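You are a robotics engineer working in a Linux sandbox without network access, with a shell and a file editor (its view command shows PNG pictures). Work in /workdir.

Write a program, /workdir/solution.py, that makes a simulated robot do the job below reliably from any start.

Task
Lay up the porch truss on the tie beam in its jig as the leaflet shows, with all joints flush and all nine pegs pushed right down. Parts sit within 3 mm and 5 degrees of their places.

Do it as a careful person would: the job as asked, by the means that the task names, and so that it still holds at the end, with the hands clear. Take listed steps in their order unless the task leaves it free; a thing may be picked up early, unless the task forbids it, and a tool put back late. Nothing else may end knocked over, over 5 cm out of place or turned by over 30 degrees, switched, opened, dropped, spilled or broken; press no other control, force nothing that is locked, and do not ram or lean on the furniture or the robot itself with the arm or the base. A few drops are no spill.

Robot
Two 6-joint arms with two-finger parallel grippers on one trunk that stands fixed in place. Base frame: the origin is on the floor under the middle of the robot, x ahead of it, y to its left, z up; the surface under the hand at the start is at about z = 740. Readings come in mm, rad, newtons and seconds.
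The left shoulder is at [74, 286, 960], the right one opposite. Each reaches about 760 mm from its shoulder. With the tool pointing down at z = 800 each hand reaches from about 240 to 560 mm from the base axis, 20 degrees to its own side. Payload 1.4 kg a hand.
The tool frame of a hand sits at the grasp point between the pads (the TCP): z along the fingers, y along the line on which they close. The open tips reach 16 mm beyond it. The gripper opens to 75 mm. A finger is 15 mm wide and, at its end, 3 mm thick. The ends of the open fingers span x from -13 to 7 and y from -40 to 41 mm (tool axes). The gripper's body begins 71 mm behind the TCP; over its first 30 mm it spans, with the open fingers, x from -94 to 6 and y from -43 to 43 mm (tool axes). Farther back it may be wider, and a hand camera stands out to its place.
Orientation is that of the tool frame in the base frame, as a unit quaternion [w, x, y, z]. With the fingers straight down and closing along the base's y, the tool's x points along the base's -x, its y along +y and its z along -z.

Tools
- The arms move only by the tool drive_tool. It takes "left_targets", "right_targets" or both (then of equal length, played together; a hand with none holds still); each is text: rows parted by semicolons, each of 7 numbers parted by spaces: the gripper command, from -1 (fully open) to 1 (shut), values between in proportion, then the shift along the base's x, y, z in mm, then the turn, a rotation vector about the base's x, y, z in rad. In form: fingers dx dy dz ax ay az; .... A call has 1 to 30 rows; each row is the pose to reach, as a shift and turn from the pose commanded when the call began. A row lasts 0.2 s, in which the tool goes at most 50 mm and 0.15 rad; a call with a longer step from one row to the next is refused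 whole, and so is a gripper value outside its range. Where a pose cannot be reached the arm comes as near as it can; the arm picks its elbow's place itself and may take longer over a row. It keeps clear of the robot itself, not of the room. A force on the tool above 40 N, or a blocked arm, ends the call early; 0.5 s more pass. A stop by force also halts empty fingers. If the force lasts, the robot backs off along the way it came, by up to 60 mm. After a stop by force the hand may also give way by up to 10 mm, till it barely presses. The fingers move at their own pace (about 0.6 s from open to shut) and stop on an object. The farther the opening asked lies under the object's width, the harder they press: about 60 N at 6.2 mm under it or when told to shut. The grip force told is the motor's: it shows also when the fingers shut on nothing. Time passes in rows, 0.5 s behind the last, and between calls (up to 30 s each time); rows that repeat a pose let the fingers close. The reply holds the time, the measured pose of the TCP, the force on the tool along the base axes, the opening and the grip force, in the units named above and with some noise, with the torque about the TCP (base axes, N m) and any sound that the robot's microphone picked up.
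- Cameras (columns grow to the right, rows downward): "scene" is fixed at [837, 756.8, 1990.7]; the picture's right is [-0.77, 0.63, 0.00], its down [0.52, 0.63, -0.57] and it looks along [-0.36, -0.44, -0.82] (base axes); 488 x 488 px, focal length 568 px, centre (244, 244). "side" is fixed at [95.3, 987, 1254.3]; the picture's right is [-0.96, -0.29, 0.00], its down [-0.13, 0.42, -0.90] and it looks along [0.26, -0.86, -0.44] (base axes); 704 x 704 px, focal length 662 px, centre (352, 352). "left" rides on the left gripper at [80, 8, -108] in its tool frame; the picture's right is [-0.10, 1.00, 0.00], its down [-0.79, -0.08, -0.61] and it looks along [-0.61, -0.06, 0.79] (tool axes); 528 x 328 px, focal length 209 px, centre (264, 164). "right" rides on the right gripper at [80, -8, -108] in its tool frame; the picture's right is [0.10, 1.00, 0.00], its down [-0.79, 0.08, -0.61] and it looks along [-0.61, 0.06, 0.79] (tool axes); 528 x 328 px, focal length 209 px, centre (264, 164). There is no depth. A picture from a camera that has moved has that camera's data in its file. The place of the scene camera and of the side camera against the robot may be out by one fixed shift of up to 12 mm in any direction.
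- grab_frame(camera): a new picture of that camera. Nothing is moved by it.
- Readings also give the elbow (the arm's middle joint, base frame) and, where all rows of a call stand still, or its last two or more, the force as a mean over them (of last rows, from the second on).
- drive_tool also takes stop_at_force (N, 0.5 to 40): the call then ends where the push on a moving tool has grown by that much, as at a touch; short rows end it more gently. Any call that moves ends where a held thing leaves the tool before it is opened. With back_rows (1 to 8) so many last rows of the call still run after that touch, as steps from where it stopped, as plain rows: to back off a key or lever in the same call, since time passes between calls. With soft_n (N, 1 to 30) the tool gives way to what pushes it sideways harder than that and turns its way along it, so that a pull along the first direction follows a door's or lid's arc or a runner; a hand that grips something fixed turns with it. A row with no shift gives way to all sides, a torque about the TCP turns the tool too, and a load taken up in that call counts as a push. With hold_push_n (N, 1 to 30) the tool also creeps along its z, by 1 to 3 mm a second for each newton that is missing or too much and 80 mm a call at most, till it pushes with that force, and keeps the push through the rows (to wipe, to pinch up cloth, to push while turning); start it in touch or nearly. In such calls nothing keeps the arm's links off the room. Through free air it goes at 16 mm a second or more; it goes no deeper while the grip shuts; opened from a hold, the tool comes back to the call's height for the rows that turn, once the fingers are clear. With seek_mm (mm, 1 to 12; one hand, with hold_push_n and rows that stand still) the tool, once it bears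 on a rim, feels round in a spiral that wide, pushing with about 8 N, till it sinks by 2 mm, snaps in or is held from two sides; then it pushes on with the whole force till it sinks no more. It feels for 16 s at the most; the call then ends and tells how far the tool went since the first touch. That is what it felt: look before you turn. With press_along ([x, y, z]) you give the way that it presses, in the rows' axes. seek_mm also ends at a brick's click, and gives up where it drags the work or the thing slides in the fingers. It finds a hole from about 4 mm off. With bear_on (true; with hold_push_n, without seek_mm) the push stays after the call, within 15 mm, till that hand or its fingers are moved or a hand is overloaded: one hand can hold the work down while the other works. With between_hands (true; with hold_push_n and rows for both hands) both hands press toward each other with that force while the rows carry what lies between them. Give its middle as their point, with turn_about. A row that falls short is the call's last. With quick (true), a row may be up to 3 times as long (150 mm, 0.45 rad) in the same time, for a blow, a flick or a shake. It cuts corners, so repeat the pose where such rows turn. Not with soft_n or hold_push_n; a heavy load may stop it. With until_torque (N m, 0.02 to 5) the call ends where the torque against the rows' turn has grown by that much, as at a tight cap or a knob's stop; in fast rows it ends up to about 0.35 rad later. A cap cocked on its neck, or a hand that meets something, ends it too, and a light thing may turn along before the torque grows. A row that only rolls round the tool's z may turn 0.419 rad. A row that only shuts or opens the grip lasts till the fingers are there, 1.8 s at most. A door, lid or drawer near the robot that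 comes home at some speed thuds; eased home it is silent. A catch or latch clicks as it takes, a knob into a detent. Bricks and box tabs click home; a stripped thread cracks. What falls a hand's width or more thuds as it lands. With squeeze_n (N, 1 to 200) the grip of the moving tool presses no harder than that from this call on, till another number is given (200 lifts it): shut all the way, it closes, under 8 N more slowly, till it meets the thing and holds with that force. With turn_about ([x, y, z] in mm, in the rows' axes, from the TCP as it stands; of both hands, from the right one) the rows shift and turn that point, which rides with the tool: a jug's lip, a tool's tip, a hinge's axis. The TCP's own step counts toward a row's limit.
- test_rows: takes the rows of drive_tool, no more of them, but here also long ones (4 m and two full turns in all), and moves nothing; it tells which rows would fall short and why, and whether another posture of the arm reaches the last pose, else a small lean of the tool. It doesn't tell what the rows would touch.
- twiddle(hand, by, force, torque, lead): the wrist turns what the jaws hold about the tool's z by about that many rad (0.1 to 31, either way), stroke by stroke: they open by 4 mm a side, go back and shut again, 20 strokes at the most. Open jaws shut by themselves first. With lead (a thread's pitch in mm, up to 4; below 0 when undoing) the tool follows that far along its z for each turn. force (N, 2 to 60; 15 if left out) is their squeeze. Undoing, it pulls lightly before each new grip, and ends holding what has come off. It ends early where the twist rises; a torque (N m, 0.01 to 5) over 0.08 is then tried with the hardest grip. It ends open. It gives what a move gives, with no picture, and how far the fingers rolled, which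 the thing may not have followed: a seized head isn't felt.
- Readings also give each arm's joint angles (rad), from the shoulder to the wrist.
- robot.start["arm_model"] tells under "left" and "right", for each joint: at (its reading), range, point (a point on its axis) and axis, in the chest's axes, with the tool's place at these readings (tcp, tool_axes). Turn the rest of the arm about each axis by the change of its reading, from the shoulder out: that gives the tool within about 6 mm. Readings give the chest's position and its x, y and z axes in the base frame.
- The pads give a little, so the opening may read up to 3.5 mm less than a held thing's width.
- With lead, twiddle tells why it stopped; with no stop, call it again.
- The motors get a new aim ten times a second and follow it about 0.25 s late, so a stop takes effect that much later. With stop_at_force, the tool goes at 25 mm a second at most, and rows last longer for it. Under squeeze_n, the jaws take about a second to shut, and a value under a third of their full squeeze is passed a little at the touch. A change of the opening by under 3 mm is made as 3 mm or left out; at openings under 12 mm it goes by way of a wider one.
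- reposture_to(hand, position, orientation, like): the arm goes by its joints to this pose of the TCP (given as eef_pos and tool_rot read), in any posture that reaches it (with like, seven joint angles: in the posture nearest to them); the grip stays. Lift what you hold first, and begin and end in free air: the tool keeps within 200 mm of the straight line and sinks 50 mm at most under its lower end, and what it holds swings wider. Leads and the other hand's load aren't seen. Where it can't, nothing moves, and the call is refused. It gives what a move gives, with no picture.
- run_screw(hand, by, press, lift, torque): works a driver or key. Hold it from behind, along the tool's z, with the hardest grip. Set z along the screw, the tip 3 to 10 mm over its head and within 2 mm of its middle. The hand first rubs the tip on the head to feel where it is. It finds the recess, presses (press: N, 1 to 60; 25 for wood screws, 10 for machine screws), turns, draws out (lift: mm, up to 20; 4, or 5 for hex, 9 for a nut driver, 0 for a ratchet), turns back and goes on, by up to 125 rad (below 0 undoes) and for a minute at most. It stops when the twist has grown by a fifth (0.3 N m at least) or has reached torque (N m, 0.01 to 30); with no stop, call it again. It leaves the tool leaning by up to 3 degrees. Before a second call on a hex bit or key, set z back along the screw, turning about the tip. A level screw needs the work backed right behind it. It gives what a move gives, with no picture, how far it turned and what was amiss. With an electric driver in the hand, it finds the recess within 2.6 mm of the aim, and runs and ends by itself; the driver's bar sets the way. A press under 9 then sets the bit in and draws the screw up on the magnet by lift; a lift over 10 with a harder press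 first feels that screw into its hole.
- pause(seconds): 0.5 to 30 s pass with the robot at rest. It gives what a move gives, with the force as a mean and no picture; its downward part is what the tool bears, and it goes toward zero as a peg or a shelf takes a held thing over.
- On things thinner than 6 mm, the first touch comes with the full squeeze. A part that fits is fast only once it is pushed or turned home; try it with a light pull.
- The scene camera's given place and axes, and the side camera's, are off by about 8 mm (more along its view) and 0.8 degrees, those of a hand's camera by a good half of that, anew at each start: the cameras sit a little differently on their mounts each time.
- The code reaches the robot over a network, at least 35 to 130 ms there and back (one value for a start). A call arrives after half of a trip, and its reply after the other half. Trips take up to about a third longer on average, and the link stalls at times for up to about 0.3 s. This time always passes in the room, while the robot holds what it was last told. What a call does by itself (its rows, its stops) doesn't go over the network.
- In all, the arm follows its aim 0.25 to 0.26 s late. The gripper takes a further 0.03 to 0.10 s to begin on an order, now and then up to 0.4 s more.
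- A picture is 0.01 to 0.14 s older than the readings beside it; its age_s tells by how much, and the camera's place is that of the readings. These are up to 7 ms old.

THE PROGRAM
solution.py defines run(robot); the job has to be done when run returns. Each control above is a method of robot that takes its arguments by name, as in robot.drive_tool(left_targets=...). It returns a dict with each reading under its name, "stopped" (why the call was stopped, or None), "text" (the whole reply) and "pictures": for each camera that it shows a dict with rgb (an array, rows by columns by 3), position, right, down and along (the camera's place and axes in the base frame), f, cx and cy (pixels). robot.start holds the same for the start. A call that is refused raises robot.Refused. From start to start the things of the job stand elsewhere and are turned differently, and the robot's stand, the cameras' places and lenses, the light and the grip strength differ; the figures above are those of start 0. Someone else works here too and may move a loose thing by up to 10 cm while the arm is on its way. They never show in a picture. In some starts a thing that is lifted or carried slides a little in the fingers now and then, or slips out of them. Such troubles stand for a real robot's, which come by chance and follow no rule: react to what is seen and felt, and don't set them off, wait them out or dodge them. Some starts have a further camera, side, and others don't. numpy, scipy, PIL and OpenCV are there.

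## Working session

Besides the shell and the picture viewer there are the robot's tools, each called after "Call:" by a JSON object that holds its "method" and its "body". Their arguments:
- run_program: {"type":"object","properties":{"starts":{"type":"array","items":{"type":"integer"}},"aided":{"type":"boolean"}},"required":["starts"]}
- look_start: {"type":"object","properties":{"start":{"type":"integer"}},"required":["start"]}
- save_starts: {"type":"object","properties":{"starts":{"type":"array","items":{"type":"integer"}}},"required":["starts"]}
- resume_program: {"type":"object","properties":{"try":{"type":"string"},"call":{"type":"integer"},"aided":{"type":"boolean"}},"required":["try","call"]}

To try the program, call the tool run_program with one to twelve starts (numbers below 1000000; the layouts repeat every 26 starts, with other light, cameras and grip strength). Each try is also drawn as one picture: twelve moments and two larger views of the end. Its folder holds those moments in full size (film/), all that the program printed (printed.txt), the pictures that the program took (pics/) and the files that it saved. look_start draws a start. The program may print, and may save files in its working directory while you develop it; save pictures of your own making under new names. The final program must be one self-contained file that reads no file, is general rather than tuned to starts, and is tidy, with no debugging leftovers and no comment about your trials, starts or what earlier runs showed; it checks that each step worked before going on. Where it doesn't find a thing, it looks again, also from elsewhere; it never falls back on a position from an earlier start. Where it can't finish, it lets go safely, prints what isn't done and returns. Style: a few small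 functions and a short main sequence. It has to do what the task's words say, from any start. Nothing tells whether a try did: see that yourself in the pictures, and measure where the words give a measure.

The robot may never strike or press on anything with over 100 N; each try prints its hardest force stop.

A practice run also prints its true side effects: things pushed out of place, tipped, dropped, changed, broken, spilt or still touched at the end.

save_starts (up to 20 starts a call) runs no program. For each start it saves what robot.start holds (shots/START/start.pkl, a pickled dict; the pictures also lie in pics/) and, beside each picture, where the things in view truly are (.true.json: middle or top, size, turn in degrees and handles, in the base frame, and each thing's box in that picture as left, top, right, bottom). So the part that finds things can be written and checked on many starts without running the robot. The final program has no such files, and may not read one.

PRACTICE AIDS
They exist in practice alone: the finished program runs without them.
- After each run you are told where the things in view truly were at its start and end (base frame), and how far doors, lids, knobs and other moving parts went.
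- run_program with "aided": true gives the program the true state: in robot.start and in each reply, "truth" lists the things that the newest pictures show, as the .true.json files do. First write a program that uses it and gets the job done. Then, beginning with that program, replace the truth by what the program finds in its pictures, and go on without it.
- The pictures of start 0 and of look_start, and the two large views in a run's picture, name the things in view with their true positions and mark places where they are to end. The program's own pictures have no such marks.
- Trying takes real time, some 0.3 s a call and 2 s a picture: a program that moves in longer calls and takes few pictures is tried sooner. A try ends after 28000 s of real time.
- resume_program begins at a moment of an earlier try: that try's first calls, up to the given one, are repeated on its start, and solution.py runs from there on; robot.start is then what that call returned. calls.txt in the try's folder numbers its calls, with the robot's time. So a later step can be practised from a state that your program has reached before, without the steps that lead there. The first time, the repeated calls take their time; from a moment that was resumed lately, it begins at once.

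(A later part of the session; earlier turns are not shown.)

```bash
cd /workdir && cat src/a_shapes.py src/b_sight.py
```

```text
"""Lay up the porch truss in its jig: king post, rafters, struts, cleats, then nine pegs.

Lengths are in mm and angles in rad; a pose is a 4 x 4 matrix. The timbers are drawn in the truss's own
axes (origin under the tie beam's middle hole, x to the apex, y to the left), so that a timber is in
its place when its pose equals the jig's.
"""
from functools import lru_cache
from itertools import islice, product

import cv2
import numpy as np
from numpy.linalg import inv, norm, solve
from scipy.spatial.transform import Rotation

R2 = np.sqrt(2)
UP = np.array([0, 0, 1.])
TABLE, BOARD, THICK = 740., 9., 30.


# ---------------------------------------------------------------- poses

def pose(at=(0, 0, 0), turn=(0, 0, 0)):
    m = np.eye(4)
    m[:3, :3], m[:3, 3] = cv2.Rodrigues(np.array(turn, float))[0], at
    return m


def apply(m, points):
    return np.asarray(points, float) @ m[:3, :3].T + m[:3, 3]


def nudged(m, step, pivot=None):
    """The pose shifted by step[:3] and turned by step[3:] about the pivot."""
    pivot = m[:3, 3] if pivot is None else pivot
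    return pose(pivot + step[:3], step[3:]) @ pose(-pivot) @ m


def step_to(m, goal, pivot=None):
    """The step that nudges a pose onto the goal."""
    pivot = m[:3, 3] if pivot is None else pivot
    change = goal @ inv(m)
    return np.r_[apply(change, pivot) - pivot, cv2.Rodrigues(change[:3, :3])[0][:, 0]]


def raised(m, height):
    return pose(UP * height) @ m


def hand_pose(at, facing, lean=0., roll=0.):
    """Fingers down, the camera behind them as seen along `facing`; their tips swung ahead and to the left."""
    return pose(at, UP * facing) @ pose(turn=(roll, 0, 0)) @ pose(turn=(0, np.pi - lean, 0))


def heading(m):
    return np.arctan2(m[1, 0], m[0, 0])


def facing_of(tool):
    return np.arctan2(-tool[0, 1], tool[1, 1])


def wrapped(angle):
    return (angle + np.pi) % (2 * np.pi) - np.pi


# ---------------------------------------------------------------- shapes

def circle(x, y, radius, count=16):
    return [(x + radius * np.cos(a), y + radius * np.sin(a)) for a in np.arange(count) * 2 * np.pi / count]


def ring(outline, z):
    return [(*p, z) for p in outline + outline[:1]]


def sampled(lines, spacing):
    """Points along some broken lines, and the direction at each."""
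    rows = [(*(a + (b - a) * t), *((b - a) / norm(b - a))) for line in map(np.array, lines) for a, b in zip(line, line[1:])
            for n in [max(1, int(norm(b - a) / spacing))] for t in (np.arange(n) + .5) / n]
    return np.hsplit(np.reshape(rows, (-1, 6)), 2)


class Shape:
    """A solid made of upright prisms (outline, bottom, top), with points along its edges and hole rims.

    A hold is a way to take it: (x, y, direction along the pads, width, depth of the fingertips, cost)."""
    CELL, turns, rolls = .4, [np.eye(4)], (0, .17, -.17, .34, -.34)

    def __init__(self, prisms, holes=(), holds=()):
        self.prisms, self.holes, self.holds = prisms, holes, holds
        corners = np.array([(*p, z) for outline, *ends in prisms for p in outline for z in ends], float)
        self.low, self.high = corners.min(0), corners.max(0)
        self.middle, self.size = (self.low + self.high) / 2, norm(self.high - self.low)
        self.levels = np.unique(corners[:, 2])
        columns, rows = ((self.high - self.low)[:2] / self.CELL).astype(int) + 10
        self.filled = np.zeros((len(self.levels) + 1, rows, columns), np.uint8)
        for outline, bottom, top in prisms:
            cells = np.round(((outline - self.low[:2]) / self.CELL + 4.5) * 16).astype(np.int32)
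            for k in np.flatnonzero((self.levels > bottom) & (self.levels <= top)):
                cv2.fillPoly(self.filled[k], [cells], 1, shift=4)
        self.points, self.tangents = self.trace()

    def inside(self, points):
        cell = ((points[..., :2] - self.low[:2]) / self.CELL + 5).astype(int)
        cell = np.clip(cell, 0, np.array(self.filled.shape[:0:-1]) - 1)
        return self.filled[np.searchsorted(self.levels, points[..., 2]), cell[..., 1], cell[..., 0]] > 0

    def trace(self):
        flat, along = sampled([ring(outline, z) for outline, *ends in self.prisms for z in ends], 2.5)
        across = np.cross(along, UP)
        edge = sum(self.inside(flat + .8 * (i * across + j * UP)) for i, j in product((1, -1), repeat=2)) % 2 == 1
        upright, up = sampled([[(*p, bottom), (*p, top)] for outline, bottom, top in self.prisms for p in outline], 2.5)
        around = sum(self.inside(upright + (*p, 0)) for p in circle(0, 0, 2, 24))
        corner = (abs(around - 12) > 1) & (around < 22)
        rims, round_ = sampled([ring(circle(x, y, 6.5, 24), z) for x, y, z in self.holes], 2.5)
        return np.r_[flat[edge], upright[corner], rims], np.r_[along[edge], up[corner], round_]

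    def edges(self, eye):
        """Edge points and their directions, as seen from the eye."""
        return self.points, self.tangents

    def hides(self, points, eye):
        ray = (eye - points) / norm(eye - points, axis=1, keepdims=True)
        ray /= np.maximum(abs(ray[:, 2:]), .35)
        reach = np.array([1.2, 2.5, 4.5, 7, 10, 14, 18, 23, 28, 34, 42, 52])[:, None]
        return self.inside(points[:, None] + ray[:, None] * reach).any(1)

    def mirrored(self):
        return Shape(mirror(self.prisms), [(x, -y, z) for x, y, z in self.holes],
                     [(x, -y, -direction, *rest) for x, y, direction, *rest in self.holds])


class Peg(Shape):
    """A round peg that stands on its pointed end. Its outline turns to face the eye."""
    turns, rolls = [pose(turn=UP * k * np.pi / 8) for k in range(16)], (0,)

    def trace(self):
        tip = [(3 * np.sin(a), 3 * np.cos(a), 0) for a in np.linspace(0, np.pi, 9)]
        return sampled([ring(circle(0, 0, 6), 55), [(0, 6, 55), (0, 6, 8), *tip, (0, -6, 8), (0, -6, 55)]], 1.4)

    def edges(self, eye):
        turn = pose(turn=UP * np.arctan2(eye[1], eye[0]))
        return apply(turn, self.points), apply(turn, self.tangents)

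    def hides(self, points, eye):
        return super().hides(points, eye) & (norm(points[:, :2], axis=1) > 6.5)


def mirror(prisms):
    return [([(x, -y) for x, y in outline], bottom, top) for outline, bottom, top in prisms]


def both_sides(half):
    return half + [(x, -y) for x, y in half[::-1] if y]


def box(x0, x1, y0, y1):
    return [(x0, y0), (x1, y0), (x1, y1), (x0, y1)]


def on_rafter(along, out):
    """A point given along the left rafter from its foot hole, and outward from its middle line."""
    return (along + out) / R2, 230 + (out - along) / R2


LOWER, UPPER = (0, 15), (15, THICK)
TIE_HALF = [([(-19, 27.5), (19, 27.5), (19, 183.4), (-19, 221.4)], *UPPER),
            ([(-19, 276.6), (19, 238.6), (19, 292), (-19, 292)], *UPPER),
            (box(19.5, 37.4, 118.2, 161.8), 0, 12), (box(-37.4, -19.5, 118.2, 161.8), 0, 12)]
JIG = Shape(TIE_HALF + mirror(TIE_HALF) + [(box(-19, 19, -292, 292), *LOWER),
                                           (both_sides([(-62, 312), (0, 312), (288, 24)]), -BOARD, 0)],
            [(0, 0, 15), (0, 230, 15), (0, -230, 15)])
POST_FOOT, POST_HEAD = [(-46, 14.6), (-33.6, 27)], [(266, 27), (284, 0)]
POST = Shape([(both_sides(POST_FOOT + [(57.3, 27), (30.3, 0)]), *UPPER),
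              (both_sides([(73.7, 0), (100.7, 27), (175.5, 27), (202.5, 0)]), *UPPER),
              (both_sides([(257.5, 0), (230.5, 27)] + POST_HEAD), *UPPER),
              (both_sides(POST_FOOT + [(-19.5, 27)]), *LOWER), (both_sides([(19.5, 27)] + POST_HEAD), *LOWER)],
             [(0, 0, THICK), (66, 14, 15), (66, -14, 15), (216, 14, 15), (216, -14, 15)],
             [(x, 0, 0, 54, 21, cost) for x, cost in ((125, 0), (160, .5))])
SOCKET = [on_rafter(133.4 + s, out) for s, out in ((8.5, 19), (12.5, 6.5), (-12.5, 6.5), (-8.5, 19))]
TAIL = [on_rafter(-52, 19), on_rafter(-52, -19)]
RAFTER = Shape([(TAIL + [on_rafter(183.9, -19), on_rafter(183.9, 19)] + SOCKET, *UPPER),
                ([on_rafter(214.9, 19), on_rafter(214.9, -19), (202.8, .35), (256.5, .35)], *UPPER),
                (TAIL + [(-19.5, 222.6), (-19.5, 276.4)], *LOWER),
                ([(19.5, 237.4), (19.5, 183.6), (175.7, 27.4), (229.5, 27.4)] + SOCKET, *LOWER)],
               [(0, 230, THICK), (216, 14, THICK), (141, 89, 15)],
               [(*on_rafter(s, 0), -np.pi / 4, 38, 21, cost) for s, cost in ((160, 0), (108, .5), (70, 2))])
STRUT = Shape([([(31.3, .4), (73.5, .4), on_rafter(214.3, 18.9), on_rafter(184.5, 18.9)], *UPPER),
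               ([(58.4, 27.5), (100.6, 27.5), on_rafter(214.3, -19.5), on_rafter(184.5, -19.5)], *LOWER)],
              [(66, 14, THICK), (141, 89, THICK)],
              [(52 + t / R2, t / R2, np.pi / 4, 30, 16, cost) for t, cost in ((84, 0), (50, 1), (110, 1))])
CLEAT = Shape([(both_sides([(-12.4, 11.8), (0, 7.7), (0, 20.9), (24.4, 13)]), 0, THICK)],
              holds=[(6, 0, np.pi / 2, 36.8, 12, 0), (0, 0, 0, 41.8, 18, 2)])
RACK = Shape([(box(-56, 56, -56, 56), 0, 32)])
LEAFLET = Shape([(box(0, 6, -210, 210), -2, 0)])
PEG = Peg([(circle(0, 0, 6.1), 4, 55)], holds=[(0, 0, 0, 12, 14, 0)])


# ---------------------------------------------------------------- sight

# A finger's outline as its own camera sees it: tool x, distance out from the pad, tool z.
FINGER = np.array([(-40.3, 1.4, -26), (-8.1, -.2, 11.5), (5.3, 0, 15.6), (6.4, 2.6, 15.2), (6.8, 7.4, -12.5),
                   (6.9, 17.5, -37)])
STAND_FRONT, STAND_SIDE, STAND_TOP = 170., 455., 872.


class Thing:
    """A part with its pose: in the base frame, or in the tool frame of the arm that holds it."""

    def __init__(self, name, shape):
        self.name, self.shape, self.pose, self.holder = name, shape, None, None

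    def place(self):
        return self.holder.tool() @ self.pose if self.holder else self.pose

    def middle(self):
        return apply(self.place(), self.shape.middle)


class View:
    """One picture from a hand's camera."""

    def __init__(self, picture, opening):
        self.image = cv2.GaussianBlur(picture['rgb'].astype(np.float32) ** 1.5 / 16, (0, 0), .6)
        self.focal, self.centre = picture['f'], np.array([picture['cx'], picture['cy']])
        self.camera, self.opening = pose(picture['position']), opening
        self.camera[:3, :3] = Rotation.from_matrix(
            np.transpose([picture[axis] for axis in ('right', 'down', 'along')])).as_matrix()

    def play(self):
        """The step from where the arm should have been to where this picture is known to be taken."""
        return step_to(self.arm.true(self.read), self.camera @ inv(self.arm.mount))

    def project(self, points):
        """Pixels of points that are given in the camera's axes."""
        return points[..., :2] / np.maximum(points[..., 2:], 1) * self.focal + self.centre

    def at(self, pixels, image=None):
        pixels = (pixels - .5).astype(np.float32)
        return cv2.remap(self.image if image is None else image, pixels[..., 0], pixels[..., 1], cv2.INTER_LINEAR)

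    def mask_gripper(self, mount):
        self.free = np.zeros(self.image.shape[:2], np.uint8)
        self.free[3:-3, 3:-3] = 1
        finger = np.r_[FINGER, [(7, 29, -50), (7, 29, -62), (-80, 1, -62)]] + (0, self.opening / 2, 0)
        body = [(8, y * (self.opening / 2 + 29), z) for y in (1, -1) for z in (-58, -70)]
        for part in (finger, finger * (1, -1, 1), body + [(8, y, -100) for y in (50, -50)]):
            outline = cv2.convexHull(self.project(apply(inv(mount), part)).astype(np.int32))
            cv2.fillPoly(self.free, [outline], 0)
            cv2.polylines(self.free, [outline], True, 0, 6)

    def takes_in(self, points, camera):
        """Which points of the base frame are in the picture, near enough and clear of the gripper and the stand."""
        ray = camera[:3, 3] - points
        at_stand = points + ray * (STAND_TOP - points[..., 2:]) / ray[..., 2:]
        hidden = (at_stand[..., 0] < STAND_FRONT + 8) & (abs(at_stand[..., 1]) < STAND_SIDE + 8)
        seen = apply(inv(camera), points)
        free = self.at(self.project(seen).reshape(len(seen), -1, 2), self.free).reshape(hidden.shape) > 0
        return free & ~hidden & (seen[..., 2] > 30) & (norm(ray, axis=-1) < 520)

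    def worth(self, points, camera):
        """How many of the points a picture takes in, and from how near."""
        return np.mean(self.takes_in(points, camera)) ** 2 / norm(points - camera[:3, 3], axis=1).mean()

    def match(self, points, tangents, reach):
        """Look across each edge point for an edge in the picture.

        Gives its offset in pixels, its weight, and the pixels it moves for a mm that the point moves."""
        pixels = self.project(points)
        along = self.project(points + tangents) - pixels
        length = norm(along, axis=1, keepdims=True)
        along, across = along / length, along[:, ::-1] * (1, -1) / length
        offsets = np.arange(-np.ceil(reach) - 1.5, np.ceil(reach) + 1.6, .5)
        line = pixels[:, None] + offsets[:, None] * across[:, None]
        profile = sum(self.at(line + k * along[:, None]) for k in (-1, 0, 1)) / 3
        slope = norm(profile[:, 2:] - profile[:, :-2], axis=2)
        before, peak, after = slope[:, :-2], slope[:, 1:-1], slope[:, 2:]
        contrast = peak / (1.5 * norm(profile[:, 2:-2], axis=2) + 16)
        where = offsets[2:-2] + .25 * (before - after) / np.minimum(before - 2 * peak + after, -1e-6)
        weight = np.where((peak >= before) & (peak > after) & (contrast > .04), contrast / (contrast + .12), 0)
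        best = np.arange(len(points)), np.argmax(weight * np.exp(-1.4 * (where / reach) ** 2), 1)
        gain = np.c_[across, -(across * points[:, :2]).sum(1) / points[:, 2]] * self.focal / points[:, 2:]
        return where[best], weight[best] * np.minimum(1, length[:, 0]), gain


def robust_step(slopes, offsets, weights, reach, prior, pull):
    """Least squares with a prior, in which matches that disagree with the rest lose their say."""
    step = np.zeros(slopes.shape[1])
    for share in (1.3, 1, .7, .5, .5):
        say = weights * np.maximum(0, 1 - ((offsets - slopes @ step) / max(1.2, reach * share)) ** 2) ** 2
        say = say * min(1, (2.5 / reach) ** 2)
        known = slopes.T @ (slopes * say[:, None])
        step = solve(known + prior, slopes.T @ (say * offsets) + pull)
    return step, known


def weakest(normals, agrees):
    """The share of edge points that agree with the picture, among those that face the way for which it is least."""
    normals = np.r_[normals / (norm(normals, axis=1, keepdims=True) + 1e-9), 2 * np.eye(2)]
    agrees = np.r_[agrees, [agrees.mean()] * 2]
    return np.linalg.eigvals(solve(normals.T @ normals, normals.T * agrees @ normals)).real.min()


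def visible_edges(view, camera, things, places):
    """For each thing, those of its edge points that nothing hides from the camera."""
    eye, found = camera[:3, 3], {}
    for thing in things:
        points, tangents = thing.shape.edges(apply(inv(places[thing]), eye))
        there = apply(places[thing], points)
        keep = view.takes_in(there, camera)
        for other, place in places.items():
            local = apply(inv(place), there)
            near = keep & (norm(local - np.clip(local, other.shape.low, other.shape.high), axis=1) < 110)
            keep[near] = ~other.shape.hides(local[near], apply(inv(place), eye))
        if keep.sum() >= 12:
            found[thing] = points[keep], tangents[keep]
    return found


class Fit:
    """The camera's pose and those of some things, fitted to the edges in one picture.

    `change` holds a step for the tool and one for each thing; `spread` is its covariance beforehand."""

    def __init__(self, view, arm, things, others, spread, change, reaches):
        self.things, self.change, prior = things, change.copy(), inv(spread)
        self.known, self.support, self.count, rows = prior * 0, {}, {}, []
        expected = arm.true(view.read)
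        for k, reach in enumerate(reaches):
            tool = nudged(expected, self.change[:6])
            camera, places = tool @ arm.mount, {other: other.place() for other in others}
            for thing, step in zip(things, self.change[6:].reshape(-1, 6)):
                own = nudged(thing.pose, step, apply(thing.pose, thing.shape.middle))
                places[thing] = tool @ own if thing.holder else own
            if k in (0, len(reaches) - 3):
                self.edges = visible_edges(view, camera, things, places)
            if not self.edges:
                break
            rows = [self.rows(view, tool, camera, thing, places[thing], reach) for thing in self.edges]
            step, self.known = robust_step(*map(np.concatenate, zip(*rows)), reach, prior, -prior @ self.change)
            self.change += step
        self.camera, self.places, self.score = camera, places, -self.change @ prior @ self.change / 2
        for thing, (slopes, offsets, weights) in zip(self.edges, rows):
            agrees = np.exp(-(offsets - slopes @ step) ** 2) * (weights > 0)
            self.support[thing] = weakest(slopes[:, 6 + 6 * things.index(thing):][:, :2], agrees)
            self.count[thing], self.score = len(agrees), self.score + (agrees - .4).sum()
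        self.confirmed = [thing for thing in self.edges if self.support[thing] > .52]
        self.good = [thing for thing in self.edges if self.support[thing] > .66]

    def rows(self, view, tool, camera, thing, place, reach):
        points, tangents = self.edges[thing]
        seen = inv(camera) @ place
        offsets, weights, gain = view.match(apply(seen, points), tangents @ seen[:3, :3].T, reach)
        slopes, column = np.zeros((len(points), len(self.change))), 6 + 6 * self.things.index(thing)
        gain, there = gain @ camera[:3, :3].T, apply(place, points)
        turning = np.cross(there - apply(place, thing.shape.middle), gain)
        if thing.holder:
            slopes[:, column:column + 6] = np.c_[gain @ tool[:3, :3], turning @ tool[:3, :3]]
        else:
            slopes[:, column:column + 6] = np.c_[gain, turning]
            slopes[:, :6] = -np.c_[gain, np.cross(there - tool[:3, 3], gain)]
        return slopes, offsets, weights


def find_mount(views, mount):
    """Where the camera truly sits on the hand, from the outline of the open fingers."""
    view = views[0]
    view_image, view.image = view.image, np.percentile([v.image for v in views], 85, axis=0).astype(np.float32)
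    finger = FINGER + (0, view.opening / 2, 0)
    points, tangents = sampled([finger, finger[::-1] * (1, -1, 1)], 1.4)
    seen = apply(inv(mount), points)
    along = view.project(seen + tangents @ mount[:3, :3]) - view.project(seen)
    across = 2 * along[:, ::-1] * (1, -1) / norm(along, axis=1, keepdims=True)
    shifts = np.mgrid[-18:19:1.3, -12:13:1., -20:21:1.3].reshape(3, -1).T
    pixels = view.project(seen - (shifts @ mount[:3, :3])[:, None])
    light = np.log(cv2.GaussianBlur(view.image.mean(2), (0, 0), 1) + 6) / 1.5
    contrast = np.clip(view.at(pixels + across, light) - view.at(pixels - across, light), -.4, .4).mean(1)
    nominal, mount = mount, pose(shifts[np.argmax(abs(contrast))]) @ mount
    prior = np.diag(np.repeat([8, .004], 3) ** -2.)
    for reach in (3, 2, 2):
        offsets, weights, gain = view.match(apply(inv(mount), points), tangents @ mount[:3, :3], reach)
        gain = gain @ mount[:3, :3].T
        slopes = -np.c_[gain, np.cross(points - mount[:3, 3], gain)]
        mount = nudged(mount, robust_step(slopes, offsets, 4 * weights, reach, prior, prior @ step_to(mount, nominal))[0])
    view.image = view_image
    return mount


class Mosaic:
    """The edges in some pictures, laid on a level plane as a complex map whose angle is twice their direction."""

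    def __init__(self, views, height, low, high, cell=3.):
        grid = np.dstack(np.meshgrid(*(np.arange(a, b, cell / 2) for a, b in zip(low, high)), [height]))
        field, cover = 0, 1e-3
        for view in views:
            seen = apply(inv(view.camera), grid)
            light = np.log(view.at(view.project(seen)) + 8) / cell
            edges = ((np.gradient(light, axis=1) + 1j * np.gradient(light, axis=0)) ** 2).mean(2)
            weight = view.takes_in(grid, view.camera) * (200 / norm(seen, axis=2)) ** 4
            field, cover = field - weight * edges / (abs(edges) + .03 ** 2), cover + weight
        field = np.dstack([(field / cover).real, (field / cover).imag]).astype(np.float32)
        self.field, self.grid = cv2.GaussianBlur(field, (0, 0), 1.5)[::2, ::2], grid[::2, ::2]
        self.views, self.cell = views, cell

    def places(self, shape, allowed=True, turn_range=np.pi, count=7):
        """The poses on the floor z = 0 at which the top edges of a shape show best."""
        top = (shape.points[:, 2] == shape.high[2]) | (shape.points[:, 2] == 0) & (shape is JIG)
        points, tangents = (shape.points[top] - shape.middle) @ (1, 1j, 0), shape.tangents[top] @ (1, 1j, 0)
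        half = int(abs(points).max() / self.cell) + 2
        field, best, best_turn = np.pad(self.field, ((half, half), (half, half), (0, 0))), -1, 0
        for turn in np.arange(-turn_range, turn_range, min(.1, 2 / half, turn_range / 3)):
            cells = np.round(points * np.exp(1j * turn) / self.cell) + half * (1 + 1j)
            kernel = np.zeros((2 * half + 1,) * 2, np.complex64)
            np.add.at(kernel, (cells.imag.astype(int), cells.real.astype(int)), (tangents * np.exp(1j * turn)) ** 2)
            score = cv2.matchTemplate(field, np.dstack([kernel.real, kernel.imag]), cv2.TM_CCORR) * allowed
            best, best_turn = np.maximum(best, score), np.where(score > best, turn, best_turn)
        peaks = zip(*np.nonzero((best == cv2.dilate(best, np.ones((7, 7)))) & (best > 0)))
        return [pose(self.grid[peak] * (1, 1, 0), UP * best_turn[peak]) @ pose(-shape.middle * (1, 1, 0))
                for peak in sorted(peaks, key=lambda peak: -best[peak])[:count]]
```

```bash
cd /workdir && cat src/c_arm.py src/d_scene.py src/e_plan.py
```

```text
# ---------------------------------------------------------------- arms

AXES = np.array([(0, 0, 1), (0, 1, 0), (0, 1, 0), (0, 1, 0), (1, 0, 0), (0, 0, 1.)])
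LINKS = np.array([(20, 0, 0), (0, 0, 264), (0, 0, 252.2), (0, 0, 73.8), (0, 0, 166.7), (43.2, 0, 0)])
LIMITS = np.array([(-2.5, 2.5), (-1.53, 2.05), (0, 2.81), (-1.29, 1.776), (-1.53, 1.53), (-2.059, 2.059)])
FULL_OPENING = 75.


class Trouble(Exception):
    """A step did not work."""


class Arm:
    """An arm, with what is known of how its true pose departs from its readings."""

    def __init__(self, robot, name):
        self.robot, self.name, self.side = robot, name, 1 if name == 'left' else -1
        self.base = np.array([60, 300 * self.side, 960.])
        self.note(robot.start)
        self.aim = self.read
        self.nominal_mount = self.mount = inv(self.read) @ View(robot.start['pictures'][name], 0).camera
        self.faults, self.play, self.grip, self.load = np.zeros(17), np.zeros(6), FULL_OPENING, None

    def note(self, reply):
        self.read = pose(reply[self.name + '_eef_pos'],
                         Rotation.from_quat(np.roll(reply[self.name + '_tool_rot'], -1)).as_rotvec())
        self.opening, self.force = reply[self.name + '_width'], np.array(reply[self.name + '_ft_force'])

    def chain(self, joints):
        frames = [pose(self.base)]
        for axis, angle, link in zip(AXES, joints, LINKS):
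            frames.append(frames[-1] @ pose(turn=axis * angle) @ pose(link))
        return frames

    def joints(self, tool):
        """Joint angles for a tool pose; beyond the reach, the elbow's is the shortfall, below zero."""
        wrist = apply(tool, -LINKS[4] - LINKS[5]) - self.base
        swing = np.arctan2(wrist[1], wrist[0])
        out = np.array([np.cos(swing), np.sin(swing), 0])
        pitch = np.arctan2(tool[:3, 2] @ out, tool[2, 2]) % (2 * np.pi)
        far, high = wrist @ out - 20 - 73.8 * np.sin(pitch), wrist[2] - 73.8 * np.cos(pitch)
        bend = (far ** 2 + high ** 2 - 264 ** 2 - 252.2 ** 2) / (2 * 264 * 252.2)
        elbow = np.arccos(max(bend, -1)) if bend < 1 else 1 - bend
        shoulder = np.arctan2(far, high) - np.arctan2(252.2 * np.sin(elbow), 264 + 252.2 * np.cos(elbow))
        x, y, _ = (out * np.cos(pitch) - UP * np.sin(pitch)) @ tool[:3, :3]
        return np.array([swing, shoulder, elbow, pitch - shoulder - elbow,
                         np.arcsin(tool[:3, 2] @ np.cross(out, UP)), np.arctan2(-y, x)])

    def leverage(self, read):
        """How errors of the six joints, of the base's tilt, of the hand's place and of the base's move the tool."""
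        frames = np.array(self.chain(self.joints(read)))
        axes = np.r_[np.einsum('nij,nj->ni', frames[:6, :3, :3], AXES), np.eye(2, 3), read[:3, :3].T]
        pivots = np.r_[frames[:6, :3, 3], [self.base] * 2, [read[:3, 3]] * 3]
        return np.r_[np.c_[np.cross(axes, read[:3, 3] - pivots), axes], np.c_[read[:3, :3].T, np.zeros((3, 3))],
                     np.eye(3, 6)].T

    def true(self, read):
        return nudged(read, self.leverage(read) @ self.faults)

    def tool(self):
        """The tool's true pose, with the play that the last picture showed."""
        return nudged(self.true(self.read), self.play)

    def reading_for(self, tool):
        return nudged(tool, -self.leverage(tool) @ self.faults - self.play)

    def slack(self, tool):
        """How far the nearest joint is from its end at this true pose."""
        joints = self.joints(self.reading_for(tool))
        return min(*(joints - LIMITS[:, 0] - (0, 0, .2, 0, 0, 0)), *(LIMITS[:, 1] - joints))

    def send(self, readings):
        """Play rows that should end in these readings; tells why the arm did not get there, if it did not."""
        rows = ';'.join(' '.join(f'{v:.4f}' for v in (1 - 2 * self.grip / FULL_OPENING, *step_to(self.aim, reading)))
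                        for reading in readings)
        reply = self.robot.drive_tool(**{self.name + '_targets': rows})
        self.note(reply)
        short = norm(step_to(self.read, readings[-1]) * np.repeat((1, 280), 3)) > 35
        self.aim = self.read if reply['stopped'] or short else readings[-1]
        return reply['stopped'] or short and 'it fell short'

    def follow(self, path, trim=1.):
        """Go along true poses, making up the share `trim` of what the hand fell short of its last aim."""
        self.aim = nudged(self.aim, trim * step_to(self.aim, self.read))
        readings = [self.reading_for(tool) for tool in path]
        for k in range(0, len(path), 22):
            if stopped := self.send(readings[k:k + 22]):
                return stopped

    def move(self, goal, pace=.5, trim=1.):
        """Go on to a pose near by."""
        return self.follow(self.arc(nudged(self.true(self.aim), self.play), goal, pace=pace), trim)

        self.grip = opening
        self.send([self.aim] * 4)

    def arc(self, start, goal, inward=0., upward=0., pace=1.):
        """Poses along an arc about the arm's base, on which the wrist keeps within its range."""
        def polar(tool):
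            x, y = tool[:2, 3] - self.base[:2]
            swing = np.arctan2(y, x)
            return np.array([swing, np.hypot(x, y), tool[2, 3], swing + wrapped(facing_of(tool) - swing)])

        first, change = polar(start), polar(goal) - polar(start)
        tilt = step_to(start, pose(turn=-UP * change[3]) @ goal)[3:]
        length = norm(change[:3] * (first[1] + max(change[1], 0), 1, 1)) + 2 * np.hypot(inward, upward)
        count = int(max(length / 26, (abs(change[3]) + norm(tilt)) / .085) / pace) + 1
        path = []
        for t in (1 - np.cos(np.pi * np.arange(1, count + 1) / count)) / 2:
            swing, radius, z, _ = first + t * change + np.sqrt(4 * t * (1 - t)) * np.array([0, -inward, upward, 0])
            path.append(pose(turn=UP * t * change[3]) @ pose(turn=t * tilt) @ start)
            path[-1][:3, 3] = *(self.base[:2] + radius * np.array([np.cos(swing), np.sin(swing)])), z
        return path

    def station(self, swing, radius, z, lean=0., twist=0.):
        """A pose given about the arm's own base; a swing above zero is outward."""
        swing *= self.side
        at = *(self.base[:2] + radius * np.array([np.cos(swing), np.sin(swing)])), z
        return hand_pose(at, swing + twist * self.side, lean)

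    def picture(self):
        view = View(self.robot.grab_frame(camera=self.name)['pictures'][self.name], self.opening)
        view.arm, view.read = self, view.camera @ inv(self.nominal_mount)
        self.read = view.read
        view.camera = self.tool() @ self.mount
        view.mask_gripper(self.mount)
        return view


# ---------------------------------------------------------------- what is where

FAULT_DOUBT = np.array([.012, .02, .02, .03, .03, .05, .004, .012, .004, .004, .004, 2, 2, 3, 7, 4, 3])
PLAY_DOUBT = np.array([.003, .004, .004, .005, .007, .004, 0, 0, .001, .001, .001, .5, .5, .5, 1, 1, .5])
FINE, WIDE = (7, 5, 3, 2, 2), (20, 14, 10, 7, 5, 3, 2, 2)
CHANCE = np.random.default_rng(0)


def lying(shift, turn):
    """Doubt about a thing that lies flat."""
    return [shift, shift, .1, .001, .001, turn]


class Scene:
    """A Kalman filter over the arms' faults and the poses of all things."""

    def __init__(self, arms, things):
        self.arms, self.probe, self.leaflet = arms, Thing("probe", None), None
        self.things = things = things + [self.probe]
        sizes = [len(FAULT_DOUBT)] * len(arms) + [6] * len(things)
        self.slot = dict(zip(arms + things, np.split(np.arange(sum(sizes)), np.cumsum(sizes))))
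        self.spread = np.diag(np.r_[np.tile(FAULT_DOUBT, len(arms)), np.ones(6 * len(things))] ** 2)

    def put(self, thing, place, doubt, holder=None):
        """Start afresh on a thing, from this pose in the base frame."""
        thing.holder, thing.pose = holder, inv(holder.tool()) @ place if holder else place
        slot = self.slot[thing]
        self.spread[slot], self.spread[:, slot] = 0, 0
        self.loosen(thing, doubt)

    def loosen(self, thing, doubt):
        slot = self.slot[thing]
        self.spread[slot, slot] += np.square(doubt)

    def known(self):
        return [thing for thing in self.things if thing.pose is not None]

    def fit(self, arm, view, things, tries=1, reaches=FINE, start=None, persist=False):
        """The best fit of a picture; what it does not confirm is tried again from elsewhere. Nothing is taken over."""
        lever = arm.leverage(view.read)
        link = np.zeros((6 + 6 * len(things), len(self.spread)))
        link[:6, self.slot[arm]] = lever
        for k, thing in enumerate(things):
            link[6 + 6 * k + np.arange(6), self.slot[thing]] = 1
        spread = link @ self.spread @ link.T
        spread[:6, :6] += lever * PLAY_DOUBT ** 2 @ lever.T
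        others = [thing for thing in self.known() if thing not in things]
        best = Fit(view, arm, things, others, spread, np.zeros(len(spread)) if start is None else start, reaches)
        for _ in range(tries - 1):
            settled = [thing for thing in best.good if not (persist and thing.holder)]
            if len(settled) == len(best.edges):
                break
            keep = np.repeat([any(not t.holder for t in settled)] + [t in settled for t in things], 6)
            start = np.where(keep, best.change, np.linalg.cholesky(spread) @ CHANCE.normal(size=len(spread)))
            best = max(best, Fit(view, arm, things, others, spread, start, reaches), key=lambda fit: fit.score)
        best.link, best.spread = link, spread
        return best

    def study(self, arm, view, tries=4, reaches=FINE, start=None, persist=False):
        """Take over what a picture confirms of the known things, and tell which those are."""
        things = self.known()
        fit = self.fit(arm, view, things, tries, reaches, start, persist)
        if len(fit.confirmed) < len(fit.edges):
            start = fit.change[np.repeat([True] + [thing in fit.confirmed for thing in things], 6)]
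            fit = self.fit(arm, view, [thing for thing in things if thing in fit.confirmed], 1, FINE[2:], start)
        self.accept(arm, fit)
        view.camera, self.last = fit.camera, fit
        return fit.confirmed

    def look(self, arm):
        return self.study(arm, arm.picture())

    def check(self, views, shape, place, doubt, reaches=FINE):
        """How well the pictures bear out a shape near this pose, and the best of their fits."""
        probe, points = self.probe, apply(place, shape.points[::4])
        probe.shape = shape
        self.put(probe, place, doubt)
        nearest = sorted(views, key=lambda view: -view.worth(points, view.camera))[:3]
        fits = [self.fit(view.arm, view, [probe], 3, reaches, np.r_[view.play(), np.zeros(6)]) for view in nearest]
        probe.pose, counts = None, np.array([fit.count.get(probe, 0) for fit in fits])
        support = counts @ [fit.support.get(probe, 0) for fit in fits] / (counts.sum() + 20)
        return support, max(fits, key=lambda fit: fit.score)

    def accept(self, arm, fit):
        prior = inv(fit.spread)
        gain = self.spread @ fit.link.T @ prior
        self.spread = self.spread - gain @ (fit.spread - inv(prior + fit.known)) @ gain.T
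        self.spread = (self.spread + self.spread.T) / 2
        change = gain @ fit.change
        for owner, slot in self.slot.items():
            if isinstance(owner, Arm):
                owner.faults = owner.faults + change[slot]
            elif owner.pose is not None:
                owner.pose = nudged(owner.pose, change[slot], apply(owner.pose, owner.shape.middle))
        arm.play = fit.change[:6] - fit.link[:6] @ change


# ---------------------------------------------------------------- room to move

LEANS, RELAY_COST, LAST_RESORT = (0, .15, .3, .45, .6, -.15, -.3), 3, 12


class Relief:
    """The heights of all that stands in the room, seen from above in cells of 1 mm."""
    CORNER, SIZE = np.array([-100, -1000]), (2000, 1100)

    def __init__(self, scene, without=()):
        blocks = [(box(-100, STAND_FRONT + 4, -STAND_SIDE - 4, STAND_SIDE + 4), STAND_TOP)]
        blocks += [(outline, 1100) for y in (1, -1) for outline in (circle(60, 300 * y, 75), box(-100, 999, 800 * y, 999 * y))]
        blocks += [(apply(scene.leaflet, [(*p, 0) for p in box(x - 3, 170, -218, 218)])[:, :2], TABLE + 1.73 * x + 9)
                   for x in range(0, 160, 5)]
        for thing in scene.known():
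            if not thing.holder and thing not in without:
                for outline, *ends in thing.shape.prisms:
                    corners = apply(thing.pose, [(*p, z) for z in ends[::-1] for p in outline])
                    flat = corners[:, :2].astype(np.float32)
                    upright = thing.pose[2, 2] > .998
                    blocks.append((flat[:len(outline)] if upright else cv2.convexHull(flat)[:, 0], corners[:, 2].max()))
        self.grown = {0: np.full(self.SIZE, TABLE, np.float32)}
        for outline, top in sorted(blocks, key=lambda block: block[1]):
            cv2.fillPoly(self.grown[0], [np.round((outline - self.CORNER) * 4).astype(np.int32)], float(top), shift=2)

    def under(self, points, margin=0):
        """The greatest height within the margin of each point."""
        if margin not in self.grown:
            disc = cv2.getStructuringElement(cv2.MORPH_ELLIPSE, (2 * margin + 1,) * 2)
            self.grown[margin] = cv2.dilate(self.grown[0], disc)
        cell = np.clip(points[..., :2] - self.CORNER + .5, 0, np.subtract(self.SIZE[::-1], 1)).astype(int)
        return self.grown[margin][cell[..., 1], cell[..., 0]]

    def headroom(self, points, margin):
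        return (points[:, 2] - self.under(points, margin)).min()


@lru_cache
def hand_points(opening):
    """Points on the outside of the fingers, the gripper's body and the camera, in the tool frame."""
    finger = [(x, side * (opening / 2 + out), z) for z in (16, 11, 6, 0, -6, -12, -20, -30, -45, -60)
              for x in np.linspace(max(-8.1 - .86 * (11.5 - z), -70), 7, 7) for side in (1, -1)
              for out in (0, np.interp(z, FINGER[:2:-1, 2], FINGER[:2:-1, 1], left=28))]
    body = [(x, y * half, z) for x in np.linspace(-96, 8, 8) for y in np.linspace(-1, 1, 7)
            for half, z in ((46, -70), (55, -100), (55, -150))]
    camera = [(86 + x, y, -116 + z) for x, z in circle(0, 0, 28) for y in (-26, -9, 9, 26)]
    return np.array(finger + body + camera)


def rating(arm, relief, tool, opening):
    """How awkward a pose of the hand is, near the ends of the joints or near things."""
    slack = min(arm.slack(raised(tool, height)) for height in (0, 60))
    if slack < .01:
        return np.inf
    points = apply(tool, hand_points(round(min(opening, FULL_OPENING))))
    tight = next((cost for margin, room, cost in ((7, 2, 0), (4, 2, .7), (2, 2, 2), (1, -1, LAST_RESORT))
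                  if relief.headroom(points, margin) > room), np.inf)
    return tight + 6 * max(0, .35 - slack) + LAST_RESORT * (slack < .06)


class Grip:
    """A way for an arm to hold a thing. The tool's pose in the thing's axes is `tool`, and `closed` once it is shut."""

    def __init__(self, arm, shape, hold, turned, lean, roll):
        x, y, direction, self.width, depth, cost = hold
        self.arm, self.shape, self.cost = arm, shape, cost + 6 * lean ** 2 + 40 * roll ** 2
        self.lean, self.roll = lean, roll
        tip = np.array([x, y, shape.high[2] - (17 if roll else depth)])
        self.tool, self.closed = (hand_pose(tip, direction + turned, lean, r) @ pose((0, 0, -15)) for r in (roll, 0))

    def taking(self, relief, place):
        """The cost of taking the thing at this pose, and the best turn of the grip about a round thing."""
        return min(((rating(self.arm, relief, place @ turn @ self.tool, self.width + 14) + self.cost / 2, turn)
                    for turn in self.shape.turns), key=cost_of)

    def putting(self, relief, seat):
        return min(seat.cost(self.arm, relief, turn @ self.closed, self.width) for turn in self.shape.turns) + self.cost / 2


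def cost_of(option):
    return option[0]


def resting_places(relief, shape):
    """Level, free places between the two arms, the nearest to both first."""
    feet = shape.points[shape.points[:, 2] == 0]
    feet = (feet[::len(feet) // 12] + shape.middle * (1, 1, 0)) / 2
    for x, y in sorted(product(range(240, 520, 14), range(-150, 151, 14)), key=lambda p: np.hypot(p[0] - 60, abs(p[1]) + 300)):
        for turn in np.arange(16) * np.pi / 8:
            place = pose((x, y, 0), UP * turn) @ pose(-shape.middle * (1, 1, 0))
            floor = relief.under(apply(place, shape.points[::2]), 7).max()
            if floor < TABLE + 42 and relief.under(apply(place, feet), 0).min() > floor - 1:
                yield Seat(lambda place=raised(place, floor): place, SET_DOWN)


def stops_for(scene, thing, relief):
    """Where a thing can be put for the time being."""
    if thing.shape is PEG:
        return [hole for hole in scene.holes + scene.rack_holes if hole not in scene.stood.values()]
    return islice(resting_places(relief, thing.shape), 300)


def plan(scene, thing, seat):
    """The grip to take a thing with, and the seat to bring it to: where no one grip serves, a stop on the way."""
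    relief, shape = Relief(scene, [thing]), thing.shape
    grips = [Grip(arm, shape, *way) for arm in scene.arms
             for way in product(shape.holds, (0,) if shape is PEG else (0, np.pi), LEANS, shape.rolls)]
    takes = {grip: grip.taking(relief, thing.pose)[0] for grip in grips}
    fits = {grip: grip.putting(relief, seat) + grip.cost for grip in grips if grip.cost < 2.5}
    options = [(takes[grip] + fits[grip], grip, seat) for grip in fits]
    firsts, seconds = (sorted((g for g in cost if cost[g] < np.inf), key=cost.get)[:6] for cost in (takes, fits))
    if firsts and seconds and min(map(cost_of, options)) > takes[firsts[0]] + fits[seconds[0]] + RELAY_COST:
        for stop in stops_for(scene, thing, relief):
            cost, grip = min(((takes[grip] + grip.putting(relief, stop), grip) for grip in firsts), key=cost_of)
            if cost < np.inf:
                cost += min(fits[second] + second.taking(relief, stop.place())[0] for second in seconds)
                options.append((cost + RELAY_COST, grip, stop))
    cost, grip, stop = min(options, key=cost_of)
    if cost == np.inf:
        raise Trouble(f'there is no way to bring the {thing.name} to its place')
    turn = grip.taking(relief, thing.pose)[1]
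    grip.tool, grip.closed, grip.total = turn @ grip.tool, turn @ grip.closed, cost
    return grip, stop


def travel(scene, arm, goal):
    """Lift clear, swing over on a way that is free, and come down to the goal. A load gets room to tip in the fingers."""
    relief, start = Relief(scene), arm.tool()
    points = [hand_points(round(opening)) for opening in (arm.opening, max(arm.grip, 12))]
    points = np.vstack(points + [apply(pose(turn=(0, tip, 0)) @ arm.load.pose, arm.load.shape.points[::3])
                                 for tip in (-.17, .17) if arm.load])

    def clear(tool):
        for _ in range(18):
            if relief.headroom(apply(tool, points), 14) > 14 or arm.slack(raised(tool, 5)) < min(.03, arm.slack(tool)):
                break
            tool = raised(tool, 5)
        return tool

    def risk(way):
        path = arm.arc(*ends, *way, pace=.5)
        swept = np.vstack([apply(tool, points) for tool in path])
        room = sum(min(0, relief.headroom(swept, margin) - 5 - margin / 2) / margin ** 2 for margin in (4, 9, 16))
        return -room + 30 * max(0, .03 - min(map(arm.slack, path[::-3]))) + np.hypot(*way) * 1e-5

    ends = clear(start), clear(goal)
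    ways = [(0, 0)] if risk((0, 0)) == 0 else product((0, 50, 110, -50), (0, 25, 55, 100, 150))
    path = arm.arc(*ends, *min(ways, key=risk)) + arm.arc(ends[1], goal, pace=.6)
    if stopped := (ends[0] is not start and arm.move(ends[0], .6, 0)) or arm.follow(path):
        raise Trouble(f'the {arm.name} arm was stopped on its way: {stopped}')


def lookout(scene, points, avoid=None):
    """The arm and pose from which these points are best seen."""
    relief, middle, options = Relief(scene), points.mean(0), []
    for arm, facing, back, z, lean in product(scene.arms, np.arange(12) * np.pi / 6, (-40, 20, 80, 160),
                                              (850, 900, 950), (-.12, .1, .35)):
        tool = hand_pose((*(middle[:2] - back * np.array([np.cos(facing), np.sin(facing)])), z), facing, lean)
        if avoid is None or abs(wrapped(facing - facing_of(avoid))) > .9:
            options.append((arm.open_view.worth(points, tool @ arm.mount), arm, tool))
    for _, arm, tool in sorted(options, key=lambda option: -option[0]):
        if arm.slack(tool) > .1 and relief.headroom(apply(tool, hand_points(FULL_OPENING)), 16) > 20:
            return arm, tool
    raise Trouble('no place to look from')
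```

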